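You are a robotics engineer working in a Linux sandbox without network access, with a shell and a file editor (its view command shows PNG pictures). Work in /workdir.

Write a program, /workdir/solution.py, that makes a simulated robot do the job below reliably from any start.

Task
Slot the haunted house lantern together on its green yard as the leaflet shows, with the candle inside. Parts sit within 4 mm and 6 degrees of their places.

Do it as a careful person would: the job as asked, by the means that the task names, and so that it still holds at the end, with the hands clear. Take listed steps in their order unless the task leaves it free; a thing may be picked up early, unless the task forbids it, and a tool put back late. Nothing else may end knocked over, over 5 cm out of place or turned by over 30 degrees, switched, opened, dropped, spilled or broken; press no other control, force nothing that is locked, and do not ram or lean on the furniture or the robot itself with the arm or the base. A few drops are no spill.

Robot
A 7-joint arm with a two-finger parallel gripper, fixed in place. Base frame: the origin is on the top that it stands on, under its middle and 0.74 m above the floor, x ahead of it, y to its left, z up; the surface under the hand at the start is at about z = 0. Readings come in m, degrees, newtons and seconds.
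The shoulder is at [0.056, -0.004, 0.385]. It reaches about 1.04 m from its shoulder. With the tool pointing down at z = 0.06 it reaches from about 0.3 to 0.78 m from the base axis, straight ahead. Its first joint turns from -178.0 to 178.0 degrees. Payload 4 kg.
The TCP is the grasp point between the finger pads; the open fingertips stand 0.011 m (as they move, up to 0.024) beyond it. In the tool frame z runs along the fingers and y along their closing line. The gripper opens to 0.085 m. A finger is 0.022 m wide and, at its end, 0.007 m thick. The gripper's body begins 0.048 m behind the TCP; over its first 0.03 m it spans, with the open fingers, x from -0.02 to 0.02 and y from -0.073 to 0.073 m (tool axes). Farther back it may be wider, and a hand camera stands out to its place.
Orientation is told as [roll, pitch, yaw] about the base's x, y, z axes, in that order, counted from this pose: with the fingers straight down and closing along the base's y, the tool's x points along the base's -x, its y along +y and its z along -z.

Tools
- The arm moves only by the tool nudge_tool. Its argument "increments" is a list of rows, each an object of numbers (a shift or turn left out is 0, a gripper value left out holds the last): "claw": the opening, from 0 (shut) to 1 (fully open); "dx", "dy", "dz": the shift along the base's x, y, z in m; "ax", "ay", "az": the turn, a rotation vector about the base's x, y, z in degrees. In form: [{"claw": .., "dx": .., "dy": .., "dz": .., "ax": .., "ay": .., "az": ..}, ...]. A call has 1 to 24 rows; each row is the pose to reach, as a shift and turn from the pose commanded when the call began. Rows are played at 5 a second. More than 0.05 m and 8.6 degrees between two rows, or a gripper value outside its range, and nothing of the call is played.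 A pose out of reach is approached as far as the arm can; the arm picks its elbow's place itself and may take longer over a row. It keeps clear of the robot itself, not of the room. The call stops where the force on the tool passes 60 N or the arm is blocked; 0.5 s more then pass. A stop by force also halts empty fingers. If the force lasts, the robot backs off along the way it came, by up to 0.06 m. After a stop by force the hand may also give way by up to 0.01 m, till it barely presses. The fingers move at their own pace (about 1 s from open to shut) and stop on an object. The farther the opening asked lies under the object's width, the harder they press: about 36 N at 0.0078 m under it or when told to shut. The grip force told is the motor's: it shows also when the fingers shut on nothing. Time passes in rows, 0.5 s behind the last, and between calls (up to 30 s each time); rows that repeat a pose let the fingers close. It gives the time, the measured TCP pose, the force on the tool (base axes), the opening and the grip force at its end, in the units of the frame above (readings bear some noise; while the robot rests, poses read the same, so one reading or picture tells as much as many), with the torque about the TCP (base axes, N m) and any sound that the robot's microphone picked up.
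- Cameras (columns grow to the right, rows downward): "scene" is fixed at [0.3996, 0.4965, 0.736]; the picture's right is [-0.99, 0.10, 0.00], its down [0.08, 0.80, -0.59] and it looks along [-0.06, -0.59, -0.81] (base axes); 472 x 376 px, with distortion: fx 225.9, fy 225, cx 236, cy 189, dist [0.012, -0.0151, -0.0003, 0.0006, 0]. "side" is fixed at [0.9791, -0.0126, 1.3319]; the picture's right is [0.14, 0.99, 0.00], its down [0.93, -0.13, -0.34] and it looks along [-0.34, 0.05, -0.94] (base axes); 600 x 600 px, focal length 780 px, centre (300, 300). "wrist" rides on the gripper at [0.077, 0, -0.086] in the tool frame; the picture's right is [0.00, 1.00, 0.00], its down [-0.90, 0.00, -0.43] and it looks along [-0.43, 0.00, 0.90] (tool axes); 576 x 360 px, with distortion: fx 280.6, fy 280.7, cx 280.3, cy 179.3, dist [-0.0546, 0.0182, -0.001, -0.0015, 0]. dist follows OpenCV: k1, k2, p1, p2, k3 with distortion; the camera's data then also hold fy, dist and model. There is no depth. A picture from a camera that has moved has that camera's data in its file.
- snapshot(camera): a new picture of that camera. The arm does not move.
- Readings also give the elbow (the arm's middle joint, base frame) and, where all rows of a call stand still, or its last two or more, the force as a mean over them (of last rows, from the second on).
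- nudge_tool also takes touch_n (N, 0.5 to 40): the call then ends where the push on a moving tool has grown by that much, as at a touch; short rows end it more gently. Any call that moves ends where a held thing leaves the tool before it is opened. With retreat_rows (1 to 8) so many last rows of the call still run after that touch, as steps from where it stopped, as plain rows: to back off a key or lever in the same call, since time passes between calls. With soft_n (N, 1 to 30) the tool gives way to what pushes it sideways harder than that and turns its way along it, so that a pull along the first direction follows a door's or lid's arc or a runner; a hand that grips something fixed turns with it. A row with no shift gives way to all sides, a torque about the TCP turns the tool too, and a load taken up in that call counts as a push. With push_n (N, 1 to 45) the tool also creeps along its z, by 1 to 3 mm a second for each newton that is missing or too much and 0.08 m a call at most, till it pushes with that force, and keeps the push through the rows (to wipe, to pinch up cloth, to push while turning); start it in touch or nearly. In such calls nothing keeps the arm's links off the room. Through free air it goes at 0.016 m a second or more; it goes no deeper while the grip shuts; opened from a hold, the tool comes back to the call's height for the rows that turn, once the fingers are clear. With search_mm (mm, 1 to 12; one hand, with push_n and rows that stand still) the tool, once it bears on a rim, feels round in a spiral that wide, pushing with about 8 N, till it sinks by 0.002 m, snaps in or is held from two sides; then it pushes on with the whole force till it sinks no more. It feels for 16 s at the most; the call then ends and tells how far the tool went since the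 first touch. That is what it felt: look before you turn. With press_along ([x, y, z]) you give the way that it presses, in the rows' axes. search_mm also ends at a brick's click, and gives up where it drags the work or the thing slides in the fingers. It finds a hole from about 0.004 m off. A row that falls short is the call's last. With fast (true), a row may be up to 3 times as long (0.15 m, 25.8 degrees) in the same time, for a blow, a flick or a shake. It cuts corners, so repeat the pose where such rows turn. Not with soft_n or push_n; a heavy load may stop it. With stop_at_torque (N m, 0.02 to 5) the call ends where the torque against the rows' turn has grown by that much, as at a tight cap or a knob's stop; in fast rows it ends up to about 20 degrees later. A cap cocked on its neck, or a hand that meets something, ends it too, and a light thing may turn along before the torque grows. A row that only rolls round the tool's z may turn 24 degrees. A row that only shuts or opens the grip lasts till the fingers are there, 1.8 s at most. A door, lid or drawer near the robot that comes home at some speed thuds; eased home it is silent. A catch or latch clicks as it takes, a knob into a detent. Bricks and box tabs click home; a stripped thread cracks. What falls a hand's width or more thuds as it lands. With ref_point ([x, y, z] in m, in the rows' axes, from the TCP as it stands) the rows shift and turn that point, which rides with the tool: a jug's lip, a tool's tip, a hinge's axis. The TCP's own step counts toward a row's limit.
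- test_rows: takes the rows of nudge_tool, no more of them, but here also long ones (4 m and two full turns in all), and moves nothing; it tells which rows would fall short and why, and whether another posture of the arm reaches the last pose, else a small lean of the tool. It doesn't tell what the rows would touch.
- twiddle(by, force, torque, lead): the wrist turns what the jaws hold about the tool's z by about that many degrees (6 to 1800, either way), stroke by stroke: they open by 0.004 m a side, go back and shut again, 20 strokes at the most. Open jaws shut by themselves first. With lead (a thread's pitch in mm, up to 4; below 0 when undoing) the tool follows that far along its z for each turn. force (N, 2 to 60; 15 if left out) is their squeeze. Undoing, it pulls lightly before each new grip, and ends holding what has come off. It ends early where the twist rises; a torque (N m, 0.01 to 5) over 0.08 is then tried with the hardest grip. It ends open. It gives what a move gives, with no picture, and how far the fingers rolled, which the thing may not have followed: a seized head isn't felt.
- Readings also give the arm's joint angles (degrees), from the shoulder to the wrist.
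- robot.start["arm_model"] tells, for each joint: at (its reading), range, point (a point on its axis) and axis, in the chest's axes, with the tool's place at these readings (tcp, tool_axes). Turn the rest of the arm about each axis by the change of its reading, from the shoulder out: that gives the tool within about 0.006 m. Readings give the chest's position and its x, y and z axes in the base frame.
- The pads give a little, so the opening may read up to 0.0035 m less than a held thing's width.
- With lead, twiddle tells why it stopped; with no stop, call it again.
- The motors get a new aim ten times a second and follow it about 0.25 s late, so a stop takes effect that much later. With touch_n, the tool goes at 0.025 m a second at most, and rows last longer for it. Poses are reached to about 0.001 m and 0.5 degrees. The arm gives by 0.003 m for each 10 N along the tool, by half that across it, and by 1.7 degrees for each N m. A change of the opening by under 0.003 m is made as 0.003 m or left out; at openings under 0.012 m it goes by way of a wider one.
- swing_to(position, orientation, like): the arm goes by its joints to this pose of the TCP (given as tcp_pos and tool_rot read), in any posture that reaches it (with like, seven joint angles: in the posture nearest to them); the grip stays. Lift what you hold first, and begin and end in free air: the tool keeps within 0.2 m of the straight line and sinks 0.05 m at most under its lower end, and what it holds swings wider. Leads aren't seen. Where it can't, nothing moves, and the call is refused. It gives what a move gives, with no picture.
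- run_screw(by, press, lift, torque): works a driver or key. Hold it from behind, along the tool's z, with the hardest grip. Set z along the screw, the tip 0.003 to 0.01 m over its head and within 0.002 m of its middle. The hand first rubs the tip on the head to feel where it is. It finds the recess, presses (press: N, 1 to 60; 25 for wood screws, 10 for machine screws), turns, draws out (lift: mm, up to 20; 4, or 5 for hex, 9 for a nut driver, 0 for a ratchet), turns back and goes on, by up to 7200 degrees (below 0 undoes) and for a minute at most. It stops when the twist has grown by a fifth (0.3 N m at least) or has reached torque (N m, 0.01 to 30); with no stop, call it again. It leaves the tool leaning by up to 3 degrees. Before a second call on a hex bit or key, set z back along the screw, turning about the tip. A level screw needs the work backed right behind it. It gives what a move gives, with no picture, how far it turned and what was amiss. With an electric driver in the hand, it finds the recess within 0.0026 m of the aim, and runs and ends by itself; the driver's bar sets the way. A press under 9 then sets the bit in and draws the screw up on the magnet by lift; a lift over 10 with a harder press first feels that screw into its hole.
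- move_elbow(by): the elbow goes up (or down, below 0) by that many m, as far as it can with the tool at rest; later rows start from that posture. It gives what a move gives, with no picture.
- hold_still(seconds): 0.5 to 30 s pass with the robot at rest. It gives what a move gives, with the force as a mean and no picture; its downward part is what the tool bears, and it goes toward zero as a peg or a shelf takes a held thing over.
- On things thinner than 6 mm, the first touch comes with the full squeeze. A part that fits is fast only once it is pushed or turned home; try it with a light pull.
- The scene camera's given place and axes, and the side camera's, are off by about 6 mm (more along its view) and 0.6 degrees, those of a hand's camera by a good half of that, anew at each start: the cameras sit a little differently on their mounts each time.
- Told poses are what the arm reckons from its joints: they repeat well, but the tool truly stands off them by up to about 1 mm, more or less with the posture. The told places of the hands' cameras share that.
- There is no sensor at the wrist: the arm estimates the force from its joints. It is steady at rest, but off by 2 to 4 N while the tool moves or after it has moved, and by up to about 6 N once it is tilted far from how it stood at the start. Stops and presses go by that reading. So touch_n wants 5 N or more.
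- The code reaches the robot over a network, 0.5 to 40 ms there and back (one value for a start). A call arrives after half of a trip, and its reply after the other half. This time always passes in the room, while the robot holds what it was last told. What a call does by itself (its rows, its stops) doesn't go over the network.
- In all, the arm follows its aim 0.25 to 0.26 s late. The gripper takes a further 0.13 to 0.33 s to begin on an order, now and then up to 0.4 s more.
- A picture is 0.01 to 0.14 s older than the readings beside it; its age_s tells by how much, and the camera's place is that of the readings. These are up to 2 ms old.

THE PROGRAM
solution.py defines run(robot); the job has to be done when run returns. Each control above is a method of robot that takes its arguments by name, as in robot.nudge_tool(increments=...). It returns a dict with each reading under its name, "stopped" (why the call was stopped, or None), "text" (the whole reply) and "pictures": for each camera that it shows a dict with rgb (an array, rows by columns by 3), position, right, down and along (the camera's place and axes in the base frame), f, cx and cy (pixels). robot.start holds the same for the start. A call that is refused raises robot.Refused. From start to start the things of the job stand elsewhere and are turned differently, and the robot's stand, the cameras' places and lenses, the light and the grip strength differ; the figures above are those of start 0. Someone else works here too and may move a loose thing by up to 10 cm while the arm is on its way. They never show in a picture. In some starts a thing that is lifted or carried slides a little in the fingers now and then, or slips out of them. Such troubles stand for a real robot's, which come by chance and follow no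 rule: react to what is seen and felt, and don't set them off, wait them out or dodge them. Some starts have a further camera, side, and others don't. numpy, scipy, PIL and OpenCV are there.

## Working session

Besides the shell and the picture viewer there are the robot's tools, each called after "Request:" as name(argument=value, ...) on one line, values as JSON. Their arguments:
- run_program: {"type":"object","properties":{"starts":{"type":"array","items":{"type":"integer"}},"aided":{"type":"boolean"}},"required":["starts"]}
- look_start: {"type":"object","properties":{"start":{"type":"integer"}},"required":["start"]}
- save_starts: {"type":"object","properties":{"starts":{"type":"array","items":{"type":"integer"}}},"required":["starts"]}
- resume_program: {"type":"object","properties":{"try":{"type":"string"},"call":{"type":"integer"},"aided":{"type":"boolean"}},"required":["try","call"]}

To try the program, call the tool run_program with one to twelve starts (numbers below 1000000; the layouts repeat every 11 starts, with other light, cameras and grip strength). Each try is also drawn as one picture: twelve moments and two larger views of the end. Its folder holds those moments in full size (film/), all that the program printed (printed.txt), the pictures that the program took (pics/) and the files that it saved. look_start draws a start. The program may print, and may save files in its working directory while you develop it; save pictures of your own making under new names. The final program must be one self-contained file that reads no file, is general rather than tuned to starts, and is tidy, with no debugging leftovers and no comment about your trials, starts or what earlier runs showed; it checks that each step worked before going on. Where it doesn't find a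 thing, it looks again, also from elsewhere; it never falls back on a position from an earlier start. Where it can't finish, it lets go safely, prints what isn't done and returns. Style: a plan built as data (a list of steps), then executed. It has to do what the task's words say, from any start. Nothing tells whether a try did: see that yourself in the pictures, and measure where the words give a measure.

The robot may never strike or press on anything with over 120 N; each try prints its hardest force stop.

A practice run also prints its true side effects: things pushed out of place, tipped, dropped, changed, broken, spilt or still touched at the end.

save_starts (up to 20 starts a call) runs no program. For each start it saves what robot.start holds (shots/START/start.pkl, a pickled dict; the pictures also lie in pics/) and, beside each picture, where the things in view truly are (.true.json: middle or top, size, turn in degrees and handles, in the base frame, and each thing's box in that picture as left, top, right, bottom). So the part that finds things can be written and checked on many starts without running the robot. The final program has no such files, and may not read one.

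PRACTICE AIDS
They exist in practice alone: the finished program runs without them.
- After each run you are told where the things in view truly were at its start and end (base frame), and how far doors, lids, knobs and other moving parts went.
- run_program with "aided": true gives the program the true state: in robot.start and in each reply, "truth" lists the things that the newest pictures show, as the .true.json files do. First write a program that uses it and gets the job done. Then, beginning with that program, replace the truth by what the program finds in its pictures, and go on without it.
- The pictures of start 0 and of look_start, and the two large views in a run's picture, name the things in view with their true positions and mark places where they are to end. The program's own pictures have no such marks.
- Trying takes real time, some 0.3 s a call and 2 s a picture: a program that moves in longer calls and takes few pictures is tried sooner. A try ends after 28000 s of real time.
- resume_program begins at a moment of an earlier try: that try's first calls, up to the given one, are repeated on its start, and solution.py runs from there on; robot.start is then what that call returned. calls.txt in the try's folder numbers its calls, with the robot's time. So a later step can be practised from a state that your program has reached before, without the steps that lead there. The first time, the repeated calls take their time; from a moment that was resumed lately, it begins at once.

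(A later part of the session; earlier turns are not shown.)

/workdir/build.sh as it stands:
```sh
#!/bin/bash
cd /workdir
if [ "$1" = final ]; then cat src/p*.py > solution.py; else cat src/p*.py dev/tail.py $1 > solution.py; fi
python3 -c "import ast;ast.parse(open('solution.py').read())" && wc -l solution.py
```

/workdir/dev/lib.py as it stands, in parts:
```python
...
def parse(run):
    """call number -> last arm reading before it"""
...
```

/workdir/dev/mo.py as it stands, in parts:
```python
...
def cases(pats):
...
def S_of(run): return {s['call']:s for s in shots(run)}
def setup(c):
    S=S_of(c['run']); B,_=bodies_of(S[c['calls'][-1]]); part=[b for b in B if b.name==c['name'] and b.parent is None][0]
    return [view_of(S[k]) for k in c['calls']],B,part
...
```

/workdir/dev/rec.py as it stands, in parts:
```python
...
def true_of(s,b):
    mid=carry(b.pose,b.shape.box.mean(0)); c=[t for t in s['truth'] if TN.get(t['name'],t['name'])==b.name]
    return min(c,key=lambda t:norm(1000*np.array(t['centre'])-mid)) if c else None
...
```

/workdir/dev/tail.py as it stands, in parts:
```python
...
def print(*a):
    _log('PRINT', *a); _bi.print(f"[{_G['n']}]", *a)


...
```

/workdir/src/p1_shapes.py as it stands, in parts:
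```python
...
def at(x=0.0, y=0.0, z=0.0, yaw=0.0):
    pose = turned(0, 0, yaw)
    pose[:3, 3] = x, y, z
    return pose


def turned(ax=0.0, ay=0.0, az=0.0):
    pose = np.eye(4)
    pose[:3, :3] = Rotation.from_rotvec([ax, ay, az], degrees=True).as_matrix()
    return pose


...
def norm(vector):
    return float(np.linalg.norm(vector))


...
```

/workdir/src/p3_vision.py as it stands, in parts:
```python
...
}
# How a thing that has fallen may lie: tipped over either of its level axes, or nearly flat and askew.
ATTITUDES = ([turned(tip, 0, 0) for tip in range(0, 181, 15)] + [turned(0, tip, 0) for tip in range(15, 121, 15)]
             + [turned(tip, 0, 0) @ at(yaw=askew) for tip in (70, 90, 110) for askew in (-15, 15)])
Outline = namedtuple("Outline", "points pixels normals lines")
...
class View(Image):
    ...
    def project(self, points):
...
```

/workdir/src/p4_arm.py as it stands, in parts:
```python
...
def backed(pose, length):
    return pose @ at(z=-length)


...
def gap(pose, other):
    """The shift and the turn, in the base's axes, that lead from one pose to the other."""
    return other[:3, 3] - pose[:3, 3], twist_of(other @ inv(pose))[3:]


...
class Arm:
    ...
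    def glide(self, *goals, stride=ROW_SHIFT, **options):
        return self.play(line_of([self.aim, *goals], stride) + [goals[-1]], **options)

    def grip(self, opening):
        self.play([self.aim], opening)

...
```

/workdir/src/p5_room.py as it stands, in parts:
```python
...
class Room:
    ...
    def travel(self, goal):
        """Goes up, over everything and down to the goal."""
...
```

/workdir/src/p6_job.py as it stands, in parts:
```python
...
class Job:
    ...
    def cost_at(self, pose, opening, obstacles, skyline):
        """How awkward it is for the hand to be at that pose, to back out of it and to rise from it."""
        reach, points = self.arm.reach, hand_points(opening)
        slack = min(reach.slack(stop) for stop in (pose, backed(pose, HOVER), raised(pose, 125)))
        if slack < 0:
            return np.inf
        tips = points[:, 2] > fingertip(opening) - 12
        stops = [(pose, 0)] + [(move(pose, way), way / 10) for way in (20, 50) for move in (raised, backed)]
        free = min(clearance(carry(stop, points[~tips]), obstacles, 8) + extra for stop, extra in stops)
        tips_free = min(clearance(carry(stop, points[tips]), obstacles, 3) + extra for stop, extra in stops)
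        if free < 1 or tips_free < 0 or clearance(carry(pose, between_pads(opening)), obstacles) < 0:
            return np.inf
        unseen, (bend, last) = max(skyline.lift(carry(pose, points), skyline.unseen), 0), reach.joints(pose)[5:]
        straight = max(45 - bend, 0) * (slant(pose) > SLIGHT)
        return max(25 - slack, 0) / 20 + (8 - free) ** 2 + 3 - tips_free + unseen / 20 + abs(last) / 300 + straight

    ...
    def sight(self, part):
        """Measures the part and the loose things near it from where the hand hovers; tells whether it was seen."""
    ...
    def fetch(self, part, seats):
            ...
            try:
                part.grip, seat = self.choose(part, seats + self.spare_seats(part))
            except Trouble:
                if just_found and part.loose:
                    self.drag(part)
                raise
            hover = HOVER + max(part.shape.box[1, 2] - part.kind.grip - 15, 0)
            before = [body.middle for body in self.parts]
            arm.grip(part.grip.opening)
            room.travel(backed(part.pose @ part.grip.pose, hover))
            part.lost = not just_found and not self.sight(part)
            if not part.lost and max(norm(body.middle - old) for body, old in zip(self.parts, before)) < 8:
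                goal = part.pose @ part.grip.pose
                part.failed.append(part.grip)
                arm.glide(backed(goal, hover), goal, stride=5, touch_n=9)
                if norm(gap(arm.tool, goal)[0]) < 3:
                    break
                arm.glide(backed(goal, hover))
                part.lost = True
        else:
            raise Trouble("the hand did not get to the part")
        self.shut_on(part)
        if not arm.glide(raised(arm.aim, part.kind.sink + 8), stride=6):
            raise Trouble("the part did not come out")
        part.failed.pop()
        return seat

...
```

```bash
cd /workdir; cat dev/mo2.py; head -30 dev/rec.py; cat dev/fake.py | head -40
```

```text
exec(open('/workdir/dev/mo.py').read().split("if __name__")[0])
import multiprocessing as mp
C=cases(['012*','013*','014*','017*'])
def one(i):
    c=C[i]; V,B,part=setup(c); room=Room.__new__(Room); room.bodies=B; t0=time.time()
    # centre: where the three views' aim points meet
    A=sum(np.eye(3)-np.outer(d,d) for d in [v.camera[:3,:3]@unit(np.array([0,-.2,1])) for v in V]); b=sum((np.eye(3)-np.outer(d,d))@v.camera[:3,3] for v in V for d in [v.camera[:3,:3]@unit(np.array([0,-.2,1]))])
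    centre=np.linalg.solve(A,b); ok=room.make_out(V,part,centre); t=true_of(S_of(c['run'])[c['calls'][-1]],part)
    tc=1000*np.array(t['centre']) if t else np.zeros(3)
    print(i,c['run'],c['name'],'was',c['ok'],round(c['err']),'now',ok,round(norm(tc-part.middle)),'off-centre',round(norm((tc-centre)[:2])),'tilt',t and t['tilt'],round(np.degrees(np.arccos(part.pose[2,2]))),np.round([room.backing(v,part) for v in V],2),np.round([v.coating(part,B) for v in V],2),round(time.time()-t0),flush=True)
if __name__=='__main__':
    if sys.argv[1]=='list':
        print(' '.join(f"{i}:{c['run'][2]}_{c['run'][9:]}:{c['name'][:4]}:{int(c['ok'])}:{c['err']:.0f}" for i,c in enumerate(C) if c['err']>3 or not c['ok']))
    else:
        with mp.Pool(2) as p: p.map(one,[int(a) for a in sys.argv[1:]],1)
exec(open('/workdir/dev/lib.py').read())
ALLSHAPES={'yard':YARD,**BOARDS,**{k:v.shape for k,v in KINDS.items()}}
def records(run):
    f=open(f'/workdir/runs/{run}/record.pkl','rb'); out=[]
    while True:
        try: out.append(pickle.load(f))
        except EOFError: return out
def shots(run,cam='wrist'):
    """dicts: call, state, truth, file"""
    fs=sorted(glob.glob(f'/workdir/runs/{run}/pics/*_{cam}.png'))[1:]
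    R=[r for r in records(run) if r[1]=='snapshot' and r[2]['camera']==cam]
    return [dict(run=run,call=r[0],state=r[4],truth=r[3].get('truth',[]),meta=r[3]['pictures'][cam],file=f) for r,f in zip(R,fs)]
def view_of(s):
    st=s['state']; return View(dict(s['meta'],rgb=cv2.imread(s['file'])[...,::-1].copy()),Body('mount',None,st['mount']),st['tool'],st['opening'])
def bodies_of(s):
    st=s['state']; hand=Body('hand',None,st['tool']); B=[Body(n,ALLSHAPES[n],p) for n,p,_,_ in st['bodies']]; held=None
    for b,(n,p,par,loose) in zip(B,st['bodies']):
        b.loose=loose
        if par=='hand': b.ride(hand); held=b
        elif par is not None: b.ride(B[par])
    return B,held
def true_of(s,b):
    mid=carry(b.pose,b.shape.box.mean(0)); c=[t for t in s['truth'] if TN.get(t['name'],t['name'])==b.name]
    return min(c,key=lambda t:norm(1000*np.array(t['centre'])-mid)) if c else None
def carries(run):
    """lists of shots, one for each time a part was held; the first is the picture after the fingers shut"""
    out=[];cur=None
    for s in shots(run):
        h=[b for b in s['state']['bodies'] if b[2]=='hand']
        if not h: cur=None; continue
"""Dry run of the logic with a kinematic robot and no vision, to catch slips of the pen."""
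exec(open('/workdir/dev/lib.py').read())
n=int(sys.argv[1])
start=pickle.load(open(f'../shots/{n}/start.pkl','rb'))
T=pickle.load(open('/workdir/dev/layouts.pkl','rb'))[n%11]
class R:
    class Refused(Exception): pass
    def __init__(s): s.start=start; s.p=toolof(start); s.w=0.085; s.t=0
    def rep(s):
        return dict(tcp_pos=s.p[:3,3]/1000,tool_rot=Rotation.from_matrix((s.p@inv(DOWN))[:3,:3]).as_euler('xyz',degrees=True),gripper_width=s.w,stopped=None,**{'joint angles':job.arm.reach.joints(s.p)})
    def nudge_tool(s,increments,**k):
        assert 1<=len(increments)<=24
        A=np.array([[r[c] for c in('dx','dy','dz','ax','ay','az')] for r in increments]); D=np.diff(np.vstack([np.zeros(6),A]),axis=0)
        assert np.linalg.norm(D[:,:3],axis=1).max()<0.05 and np.linalg.norm(D[:,3:],axis=1).max()<8.6, D
        p0=s.p
        for a in A:
            p=turned(*a[3:])@p0; p[:3,3]=p0[:3,3]+1000*a[:3]; s.p=p
            if s.t>3 and job.arm.reach.slack(p)<-12: print('   slack',round(job.arm.reach.slack(p)),p[:3,3],job.arm.reach.joints(p))
        s.t+=0.2*len(A)+0.5
        if 'claw' in increments[-1]: s.w=max(increments[-1]['claw']*0.085,W[0]/1000)
        return s.rep()
    def swing_to(s,position,orientation,like):
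        s.p=toolof(dict(tcp_pos=position,tool_rot=orientation)); return s.rep()
    def snapshot(s,camera): return {'pictures':{camera:start['pictures'][camera]}}
W=[0]
def hunt(self,body,spots):
    self.look_at(np.r_[spots[0],0],480); body.pose=T[body.name]; self.look_at(body.pose[:3,3],380)
Room.hunt=hunt; Room.recognise=lambda *a,**k:True; Room.backing=lambda *a:1
refine=align=lambda *a,**k:None
track=lambda v,p,b,felt=False: SLIDE and not SL.get(p) and not SL.update({p:1})
best_fit=lambda v,p,*a:(0,p.pose)
SLIDE='s' in sys.argv; SL={}
r=R(); job=Job(r); job.survey(); print('survey',round(r.t),end='; ')
ch=job.choose
def choose(p,seats):
    t=time.time(); g,st=ch(p,seats); W[0]=g.width
    print(p.name[:6],'held' if job.room.held else 'lean %d'%np.degrees(np.arccos(-g.pose[2,2])),twist_of(st.local)[[0,1,5]].round() if not st.final else 'turn %d'%heading(st.local),'%.1fs'%(time.time()-t),end='; '); return g,st
job.choose=choose
t=time.time()
for st in PLAN: job.do(st,job.part_for(st))
```

```bash
cd /workdir; sed -n 122,137p runs/018_start15/log.txt | cut -c1-120; ls runs/018_start15/pics | sed -n 1,400p | tr '\n' ' ' | cut -c1-900
```

```text
DROP narrow wall 2 18
PRINT Step 4, narrow wall: the arm fell short of where it was sent.
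  [84] nudge 1  t=185 p=[306.5  60.3 149.9] r=[-0.2, -19.9, 114.0] F=[0.1, -1.8, 0.9] w=34.1 q=[-30  35 -30 135  -3  23 
  [85] nudge 5 {'touch_n': 15} t=188 p=[306.3  59.6 190. ] r=[-0.2, -19.9, 113.9] F=[-2.4, -0.1, -1.0] w=34.1 q=[-33  28
  [86] nudge 9  t=190 p=[344.1 -35.7 289.8] r=[-0.2, -20.3, 113.9] F=[-0.9, 0.4, 1.2] w=34.1 q=[-49  20 -34 114  -5  62 
  [87] snapshot wrist
  [88] nudge 20  t=195 p=[368.9 134.5 289.9] r=[0.0, -19.9, -131.8] F=[-0.8, -0.3, 1.0] w=34.1 q=[ -6  37 -55  99  30  8
  [89] nudge 2  t=196 p=[370.4 143.2 289.7] r=[0.0, -19.9, -126.2] F=[-1.6, -1.7, 1.3] w=34.1 q=[ -4  38 -57  99  32  83
  [90] snapshot wrist
  [91] nudge 20  t=201 p=[302.1  73.  310. ] r=[0.1, -2.1, -17.8] F=[0.3, 1.6, -0.5] w=34.1 q=[ -46   48 -111  126   47 
  [92] nudge 3  t=202 p=[294.8  66.4 310.7] r=[0.3, -0.1, -6.0] F=[-0.4, 0.7, 0.8] w=34.1 q=[ -46   53 -115  126   47   
  [93] snapshot wrist
recognise yard True [361.8 312.9  21.8  86.3] back=0.95 TRUE-est [ 0.2 -0.2  0.2] yaw -0.3 tilt 0/0 cpu=0.4
recognise parts board True [393.7  47.1  20.   91.2] back=0.71 TRUE-est [-0.1 -0.3  0. ] yaw -0.2 tilt 0/0 cpu=0.6
make_out narrow wall False [379.2 -51.   99.8 137.6 -84.6 -25.9] [0.16 0.24 0.13] TRUE-est [-16.8  -4.3  15.5] yaw -81.3
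  [94] nudge 7  t=234 p=[418.5  71.4 304.5] r=[0.1, -10.1, -6.1] F=[-1.1, 1.0, -0.5] w=34.1 q=[ -40   56 -104  117   63 
000_scene.json 000_scene.png 000_side.json 000_side.png 000_wrist.json 000_wrist.png 004_scene.json 004_scene.png 005_side.json 005_side.png 007_wrist.json 007_wrist.png 011_wrist.json 011_wrist.png 013_wrist.json 013_wrist.png 016_wrist.json 016_wrist.png 018_wrist.json 018_wrist.png 021_wrist.json 021_wrist.png 023_wrist.json 023_wrist.png 024_scene.json 024_scene.png 025_side.json 025_side.png 027_wrist.json 027_wrist.png 030_wrist.json 030_wrist.png 031_scene.json 031_scene.png 032_side.json 032_side.png 034_wrist.json 034_wrist.png 037_wrist.json 037_wrist.png 041_wrist.json 041_wrist.png 045_wrist.json 045_wrist.png 049_wrist.json 049_wrist.png 056_wrist.json 056_wrist.png 058_wrist.json 058_wrist.png 067_wrist.json 067_wrist.png 073_wrist.json 073_wrist.png 079_wrist.json 079_wrist.png 082_wrist.json 082_wrist.png 090_wrist.json 090_wrist.png 097_wrist.json 097_wrist.png 108_wrist
```

```bash
cd /workdir; export OMP_NUM_THREADS=1 OPENBLAS_NUM_THREADS=1; cat > /tmp/v15.py <<'EOF'
exec(open('/workdir/dev/mo.py').read().split("if __name__")[0])
C=cases(['018_start15']); c=C[0]; V,B,part=setup(c); S=S_of(c['run'])
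t=true_of(S[c['calls'][-1]],part); print(t)
tc=1000*np.array(t['centre']); tiles=[]
for v,k in zip(V,c['calls']):
    im=cv2.imread(S[k]['file']); p=v.project(tc[None])[0].astype(int)
    im=cv2.copyMakeBorder(im,60,60,60,60,0)[p[1]:p[1]+120,p[0]:p[0]+120]; tiles.append(cv2.resize(im,None,fx=3,fy=3,interpolation=cv2.INTER_CUBIC))
cv2.imwrite('/tmp/v15.png',np.hstack(tiles))
EOF
cd dev; python3 /tmp/v15.py
```

```text
{'name': 'narrow wall', 'centre': [0.355, -0.038, 0.054], 'size': [0.064, 0.006, 0.1], 'yaw': 37.0, 'tilt': 79, 'foot_top_z': [0.017, 0.091]}
```

View /tmp/v15.png

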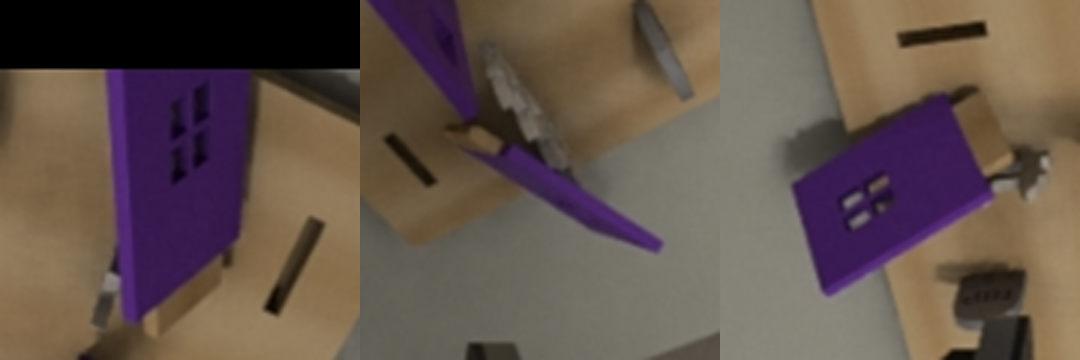

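```bash
cd /workdir; export OMP_NUM_THREADS=1 OPENBLAS_NUM_THREADS=1; cp -r src /tmp/src_ctx6
python3 - <<'EOF'
import re
p='src/p3_vision.py'; s=open(p).read()
s=s.replace('''# How a thing that has fallen may lie: tipped over either of its level axes, or nearly flat and askew.
ATTITUDES = ([turned(tip, 0, 0) for tip in range(0, 181, 15)] + [turned(0, tip, 0) for tip in range(15, 121, 15)]
             + [turned(tip, 0, 0) @ at(yaw=askew) for tip in (70, 90, 110) for askew in (-15, 15)])''',
'''# How a thing that has fallen may lie: tipped over either of its level axes, nearly flat and askew, or propped sideways.
ATTITUDES = ([turned(tip, 0, 0) for tip in range(0, 181, 15)] + [turned(0, tip, 0) for tip in range(15, 121, 15)]
             + [turned(tip, 0, 0) @ at(yaw=askew) for tip in (70, 90, 110) for askew in (-15, 15)]
             + [turned(tip, 0, 0) @ turned(0, roll, 0) for tip in (-50, -25, 25, 50) for roll in (75, 95)])''')
open(p,'w').write(s)
p='src/p6_job.py'; s=open(p).read()
s=s.replace('''            arm.grip(part.grip.opening)
            room.travel(backed(part.pose @ part.grip.pose, hover))
            part.lost = not just_found and not self.sight(part)
            if not part.lost and max(norm(body.middle - old) for body, old in zip(self.parts, before)) < 8:
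                goal = part.pose @ part.grip.pose
                part.failed.append(part.grip)
                arm.glide(backed(goal, hover), goal, stride=5, touch_n=9)
                if norm(gap(arm.tool, goal)[0]) < 3:
                    break
                arm.glide(backed(goal, hover))
                part.lost = True
''','''            part.failed.append(part.grip)     # it counts as failed until the part is out
            arm.grip(part.grip.opening)
            room.travel(backed(part.pose @ part.grip.pose, hover))
            part.lost = not just_found and not self.sight(part)
            if part.lost or max(norm(body.middle - old) for body, old in zip(self.parts, before)) > 8:
                part.failed.pop()
                continue
            goal = part.pose @ part.grip.pose
            arm.glide(backed(goal, hover), goal, stride=5, touch_n=9)
            if norm(gap(arm.tool, goal)[0]) < 3:
                break
            arm.glide(backed(goal, hover))
            part.lost = True
''')
s=s.replace("unseen / 20 + abs(last)","unseen / 8 + abs(last)")
open(p,'w').write(s)
EOF
awk 'length>120{print FILENAME": "FNR}' src/*.py; cd dev; sed -i "s/C=cases(\['012\*','013\*','014\*','017\*'\])/C=cases(os.environ.get('PAT','012*,013*,014*,017*').split(','))/" mo2.py; head -3 lib.py; PAT=018_start15 python3 mo2.py 0 1 6 7 12 13; sed -n '/^def hand_shape/,$p' ../src/p1_shapes.py
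```

```text
import glob,pickle,sys,os,json,time
for _f in sorted(glob.glob('/workdir/src/p*.py')): exec(compile(open(_f).read(),_f,'exec'))
np.set_printoptions(suppress=True,linewidth=200,precision=2)
0 018_start15 narrow wall was False 23 now True 0 off-centre 112 tilt 79 79 [0.82 0.64 0.89] [0.67 0.53 0.62] 70
1 018_start15 narrow wall was False 15 now False 15 off-centre 157 tilt 79 101 [0.58 0.39 0.58] [0.62 0.6  0.36] 71
7 018_start15 narrow wall was False 10 now True 1 off-centre 157 tilt 79 80 [0.7  0.93 0.58] [0.57 0.4  0.46] 71
6 018_start15 narrow wall was False 5 now True 1 off-centre 111 tilt 79 80 [0.79 0.88 0.8 ] [0.72 0.44 0.57] 76
12 018_start15 narrow wall was False 8 now True 1 off-centre 112 tilt 79 80 [0.75 0.66 0.85] [0.73 0.65 0.6 ] 75
13 018_start15 narrow wall was False 34 now True 1 off-centre 157 tilt 79 80 [0.67 0.97 0.64] [0.57 0.54 0.47] 75
def hand_shape(opening):
    """The gripper in the tool frame, for a whole number of millimetres between the pads."""
    half, tip, share = opening / 2, fingertip(opening), opening / 85
    linkage = [(half + 1, tip - 40), (7, -56), (7, -96), (42, -96), (62 + 9 * share, -76 - 17 * share),
               (62 + 9 * share, -64 - 16 * share), (half + 31, tip - 43), (half + 15, tip - 36)]
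    solids = [block("black", (-20, 20), (-30, 30), (-105, -49)),
              Solid("black", arc(0, 0, 38, 38, 0, 330, 12), -170, -104),
              Solid("white", arc(0, 0, 46, 46, 0, 330, 12), -260, -170),
              block("black", (-55, -30), (-17, 17), (-121, -85))]
    for side in (1, -1):
        solids += [block("black", (-11, 11), sorted((side * half, side * (half + 7))), (tip - 38, tip)),
                   block("black", (-9, 9), sorted((side * (half + 7), side * (half + 14))), (tip - 40, tip - 5)),
                   Solid("black", [(side * y, z) for y, z in linkage[::side]], -17, 17, axis="x")]
    return Shape(solids)


CAMERA_HOUSING = Shape([block("black", (63, 99), (-22, 22), (-117, -82)),
                        block("black", (37, 63), (-6, 6), (-127, -105)),
                        block("white", (37, 83), (-45, 45), (-168, -137))])
```

```bash
cd /workdir/dev; export OMP_NUM_THREADS=1 OPENBLAS_NUM_THREADS=1; (for n in 0 1 2 3 4 5; do python3 fake.py $n 2>&1 | tr '\n' ' ' | sed 's/ [0-9.]*s;/;/g;s/lean //g;s/turn //g' | cut -c1-420; echo; done > /tmp/fa.txt &  for n in 6 7 8 9 10; do python3 fake.py $n 2>&1 | tr '\n' ' ' | sed 's/ [0-9.]*s;/;/g;s/lean //g;s/turn //g' | cut -c1-420; echo; done > /tmp/fb.txt; wait); cat /tmp/fa.txt /tmp/fb.txt; cd ..; ./build.sh final; python3 -m pyflakes solution.py 2>&1 | head
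```

```text
survey 36; candle 0 0; round- 20 0; narrow 40 -90; narrow 9 89; door w 0 0; roof 0 0; bat 0 0; tree 30 180; graves 9 0; graves 9 0; fence 0 0; fence 20 0;  sim 461 cpu 43 

survey 35; candle 0 0; round- 9 0; narrow 30 89; narrow 9 89; door w 0 0; roof 0 0; bat 0 0; tree 29 180; graves 9 0; graves 9 0; fence 0 0; fence 0 0;  sim 475 cpu 45 

survey 37; candle 0 0; round- 0 0; narrow 0 89; narrow 9 89; door w 0 0; roof 0 0; bat 0 0; tree 29 180; graves 9 0; graves 20 0; fence 0 0; fence 0 0;  sim 466 cpu 53 

survey 35; candle 0 0; round- 30 0; narrow 30 89; narrow 0 89; door w 0 0; roof 0 0; bat 0 0; tree 9 180; graves 9 0; graves 9 0; fence 0 0; fence 0 0;  sim 483 cpu 50 

survey 35; candle 0 0; round- 9 0; narrow 20 89; narrow 9 89; door w 0 0; roof 0 0; bat 0 0; tree 9 180; graves 9 0; graves 20 0; fence 0 0; fence 0 0;  sim 464 cpu 47 

survey 34; candle 0 0; round- 0 0; narrow 20 89; narrow 9 89; door w 0 0; roof 0 0; bat 0 0; tree 9 180; graves 9 0; graves 20 0; fence 0 0; fence 0 0;  sim 473 cpu 42 

survey 36; candle 0 0; round- 9 0; narrow 30 -90; narrow 9 89; door w 0 0; roof 0 0; bat 0 0; tree 9 180; graves 9 0; graves 20 0; fence 0 0; fence 0 0;  sim 467 cpu 45 

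survey 34; candle 0 0; round- 9 0; narrow 30 89; narrow 9 89; door w 0 0; roof 0 0; bat 0 0; tree 9 180; graves 9 0; graves 20 0; fence 0 0; fence 0 0;  sim 472 cpu 42 

survey 36; candle 0 0; round- 9 0; narrow 30 -90; narrow 9 89; door w 0 0; roof 0 0; bat 0 0; tree 9 180; graves 9 0; graves 20 0; fence 0 0; fence 0 0;  sim 471 cpu 46 

survey 36; candle 0 0; round- 9 0; narrow 30 89; narrow 9 89; door w 0 0; roof 0 0; bat 0 0; tree 9 180; graves 9 0; graves 20 0; fence 0 0; fence 0 0;  sim 470 cpu 49 

survey 35; candle 0 0; round- 20 0; narrow 9 89; narrow 0 89; door w 0 0; roof 0 0; bat 0 0; tree 9 180; graves 0 0; graves 9 0; fence 0 0; fence 0 0;  sim 459 cpu 51 

1651 solution.py
python3.13: No module named pyflakes
```

```bash
cd /workdir; sed -n 1,235p src/p1_shapes.py; python3 - <<'EOF'
import ast,re,collections
s=open('/workdir/solution.py').read(); t=ast.parse(s)
names=collections.Counter(re.findall(r'[A-Za-z_]\w*',s))
defs=set()
for n in ast.walk(t):
    if isinstance(n,(ast.FunctionDef,ast.ClassDef)): defs.add(n.name)
    if isinstance(n,ast.Name) and isinstance(n.ctx,ast.Store): defs.add(n.id)
    if isinstance(n,ast.Attribute) and isinstance(n.ctx,ast.Store): defs.add(n.attr)
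    if isinstance(n,ast.arg): defs.add(n.arg)
    if isinstance(n,ast.alias): defs.add(n.asname or n.name)
print('used once:',[d for d in defs if names[d]==1])
EOF
```

```text
"""Slots the haunted house lantern together on its yard, in the order of the leaflet.

All lengths are in millimetres and all angles in degrees; poses are 4 x 4 matrices.
Things are found by fitting the kit's shapes to the edges in the hand camera's pictures.
"""
import contextlib
import functools
import itertools
import operator
from collections import namedtuple

import cv2
import numpy as np
from scipy.spatial.transform import Rotation


# ---------------------------------------------------------------- poses

def at(x=0.0, y=0.0, z=0.0, yaw=0.0):
    pose = turned(0, 0, yaw)
    pose[:3, 3] = x, y, z
    return pose


def turned(ax=0.0, ay=0.0, az=0.0):
    pose = np.eye(4)
    pose[:3, :3] = Rotation.from_rotvec([ax, ay, az], degrees=True).as_matrix()
    return pose


def twisted(twist):
    """The pose for a shift (first three numbers) and a rotation vector (last three), or the poses for rows of them."""
    twist = np.array(twist, float)
    pose = np.tile(np.eye(4), twist.shape[:-1] + (1, 1))
    pose[..., :3, :3], pose[..., :3, 3] = Rotation.from_rotvec(twist[..., 3:], degrees=True).as_matrix(), twist[..., :3]
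    return pose


def twist_of(pose):
    return np.r_[pose[:3, 3], Rotation.from_matrix(pose[:3, :3]).as_rotvec(degrees=True)]


def carry(pose, points):
    return np.asarray(points, float) @ pose[:3, :3].T + pose[:3, 3]


def heading(pose):
    """The turn about the vertical, read off the y axis."""
    return np.degrees(np.arctan2(-pose[0, 1], pose[1, 1]))


def slant(pose):
    """The angle between the z axis and the vertical, up or down."""
    return np.degrees(np.arccos(min(abs(pose[2, 2]), 1)))


def wrapped(angle, period=360.0):
    return (angle + period / 2) % period - period / 2


def unit(vectors):
    return vectors / np.maximum(np.linalg.norm(vectors, axis=-1, keepdims=True), 1e-9)


def norm(vector):
    return float(np.linalg.norm(vector))


def cheapest(options, extra):
    """The least costly of the (cost, choice) pairs once their extra cost, worked out only as needed, is added."""
    best = (np.inf, None)
    for cost, choice in sorted(options, key=FIRST):
        if cost >= best[0]:
            break
        best = min(best, (cost + extra(choice), choice), key=FIRST)
    return best


inv = np.linalg.inv
FIRST = operator.itemgetter(0)
DOWN = turned(0, 180, 0)


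# ---------------------------------------------------------------- shapes

def rectangle(x, y, width, height):
    return np.array([(-1, -1), (1, -1), (1, 1), (-1, 1)]) * (width / 2, height / 2) + (x, y)


def arc(x, y, rx, ry, first=0, last=345, count=24):
    angles = np.radians(np.linspace(first, last, count))
    return np.c_[x + rx * np.cos(angles), y + ry * np.sin(angles)]


def rounded(width, height, radius):
    corners = rectangle(0, 0, width - 2 * radius, height - 2 * radius)
    return np.vstack([arc(x, y, radius, radius, 180 + 90 * i, 270 + 90 * i, 5) for i, (x, y) in enumerate(corners)])


def arch(x, half, foot, spring):
    return np.vstack([[(x - half, foot), (x + half, foot)], arc(x, spring, half, half, 0, 180, 7)])


def mirrored(half):
    """A whole outline from its right half, given from the bottom to the top."""
    return np.array(half + [(-x, z) for x, z in half[::-1] if x], float)


class Solid:
    """An outline with holes, drawn out from low to high along one axis and shrinking to taper at the top."""
    GRAIN, RIM = 0.25, 30.0

    def __init__(self, colour, outline, low, high, holes=(), marks=(), axis="z", taper=(1, 1)):
        self.colour, self.low, self.high, self.taper = colour, low, high, np.array(taper, float)
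        self.loops = [np.array(outline, float)] + [np.array(hole, float)[::-1] for hole in holes]
        self.marks = [np.array(mark, float) for mark in marks]
        self.frame = {"z": np.eye(4), "y": turned(90, 0, 0), "x": turned(0, 0, 90) @ turned(90, 0, 0)}[axis]
        self.corner = self.loops[0].min(0) - self.RIM
        ends = carry(self.frame, [np.r_[self.loops[0].min(0), low], np.r_[self.loops[0].max(0), high]])
        self.box = np.array([ends.min(0), ends.max(0)])

    def field(self):
        width, height = ((self.loops[0].max(0) + self.RIM - self.corner) / self.GRAIN).astype(int) + 1
        mask = np.zeros((height, width), np.uint8)
        cv2.fillPoly(mask, [np.round((loop - self.corner) / self.GRAIN).astype(np.int32) for loop in self.loops], 1)
        outside, inside = (cv2.distanceTransform(m, cv2.DIST_L2, 5) for m in (1 - mask, mask))
        return (outside - np.maximum(inside - 1, 0)) * self.GRAIN

    def scale(self, level):
        share = np.clip((np.asarray(level) - self.low) / (self.high - self.low), 0, 1)
        return 1 + share[..., None] * (self.taper - 1)

    def distance(self, points):
        """How far the points are from the solid, roughly; below zero inside it."""
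        local = points @ self.frame[:3, :3]
        scale = self.scale(local[..., 2])
        cell = (local[..., :2] / scale - self.corner) / self.GRAIN
        near = np.clip(np.round(cell), 0, np.array(self.field.shape[::-1]) - 1).astype(int)
        beyond = np.maximum(np.linalg.norm(cell - near, axis=-1) - 1, 0) * self.GRAIN
        across = (self.field[near[..., 1], near[..., 0]] + beyond) * scale.min(-1) * (1 if self.taper[0] == 1 else 0.7)
        along = np.maximum(self.low - local[..., 2], local[..., 2] - self.high)
        return np.where((across > 0) & (along > 0), np.hypot(across, along), np.maximum(across, along))

    def lifted(self, loop, level):
        return np.c_[loop * self.scale(level), np.full(len(loop), level)]

    def edges(self, spacing):
        """Rows of point, direction and the normals of the two faces that meet there, each as long as its face."""
        up, lines = np.array([0, 0, np.ptp(self.loops[0], axis=0).min()]), []
        for loop in self.loops:
            foot, head = self.lifted(loop, self.low), self.lifted(loop, self.high)
            runs, rises = np.roll(foot, -1, 0) - foot, head - foot
            for i, side in enumerate(np.cross(runs, rises)):
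                after = (i + 1) % len(loop)
                lines += [(ring[i], ring[after], side / norm(runs[i]), cap) for ring, cap in ((foot, -up), (head, up))]
                if np.cross(runs[i - 1], runs[i])[2] > 0:
                    lines.append((foot[i], head[i], np.cross(runs[i - 1], unit(rises[i])), side / norm(rises[i])))
        for mark in self.marks:
            ring = np.c_[mark, np.full(len(mark), self.high)]
            lines += [(a, b, up, up) for a, b in zip(ring, np.roll(ring, -1, 0))]
        rows = []
        for a, b, one, other in lines:
            count = max(int(round(norm(b - a) / spacing)), 2 if norm(b - a) > 5.5 else 1)
            rows += [(a + (b - a) * (i + 1) / (count + 1), unit(b - a), one, other) for i in range(count)]
        return np.array(rows) @ self.frame[:3, :3].T

    def skin(self, spacing):
        """Points all over the surface."""
        low, high = self.loops[0].min(0), self.loops[0].max(0)
        grid = np.array(list(itertools.product(*(np.arange(a + min(spacing, b - a) / 2, b, spacing)
                                                 for a, b in zip(low, high)))))
        cell = np.round((grid - self.corner) / self.GRAIN).astype(int)
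        grid = grid[self.field[cell[:, 1], cell[:, 0]] < 0]
        rim = np.vstack([np.linspace(a, b, int(norm(b - a) / spacing) + 1, endpoint=False)
                         for a, b in zip(self.loops[0], np.roll(self.loops[0], -1, 0))])
        levels = np.linspace(self.low, self.high, int((self.high - self.low) / spacing) + 2)
        points = [self.lifted(grid, self.low), self.lifted(grid, self.high)] + [self.lifted(rim, z) for z in levels]
        return carry(self.frame, np.vstack(points))


class Shape:
    """A rigid thing made of solids."""

    def __init__(self, solids, spacing=2.5):
        self.solids, self.spacing = solids, spacing
        boxes = np.vstack([solid.box for solid in solids])
        self.box = np.array([boxes.min(0), boxes.max(0)])

    def edges(self):
        return np.vstack([solid.edges(self.spacing) for solid in self.solids])

    def skin(self):
        return np.vstack([solid.skin(7.0) for solid in self.solids])

    def pierced(self):
        """The shape with its marks cut out."""
        return Shape([Solid(solid.colour, solid.loops[0], solid.low, solid.high, solid.marks) if solid.marks else solid
                      for solid in self.solids])

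    def distance(self, points):
        return np.min([solid.distance(points) for solid in self.solids], 0)

    def hides(self, eye, points, margin=-0.4):
        """Which of the points the shape hides from the eye, both given in the shape's frame."""
        hidden, rays = np.zeros(len(points), bool), points - eye
        rays = np.where(np.abs(rays) < 1e-6, 1e-6, rays)
        for solid in self.solids:
            ends = (solid.box[:, None] + np.array([-margin, margin])[:, None, None] - eye) / rays
            enter, leave = np.maximum(ends.min(0).max(1), 0), np.minimum(ends.max(0).min(1), 1)
            hit = np.flatnonzero((enter < leave) & ~hidden)
            if len(hit):
                shares = np.linspace(enter[hit], leave[hit], 18)[1:-1]
                hidden[hit] = (solid.distance(eye + shares[..., None] * rays[hit]) < margin).any(0)
        return hidden


def block(colour, xs, ys, zs):
    return Solid(colour, rectangle(np.mean(xs), np.mean(ys), xs[1] - xs[0], ys[1] - ys[0]), *zs)


def fingertip(opening):
    """How far the fingertips stand beyond the TCP."""
    return float(np.sqrt(57 ** 2 - (opening / 2 - 5.5) ** 2)) - 33


@functools.cache
def hand_shape(opening):
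    """The gripper in the tool frame, for a whole number of millimetres between the pads."""
    half, tip, share = opening / 2, fingertip(opening), opening / 85
    linkage = [(half + 1, tip - 40), (7, -56), (7, -96), (42, -96), (62 + 9 * share, -76 - 17 * share),
               (62 + 9 * share, -64 - 16 * share), (half + 31, tip - 43), (half + 15, tip - 36)]
used once: []
```

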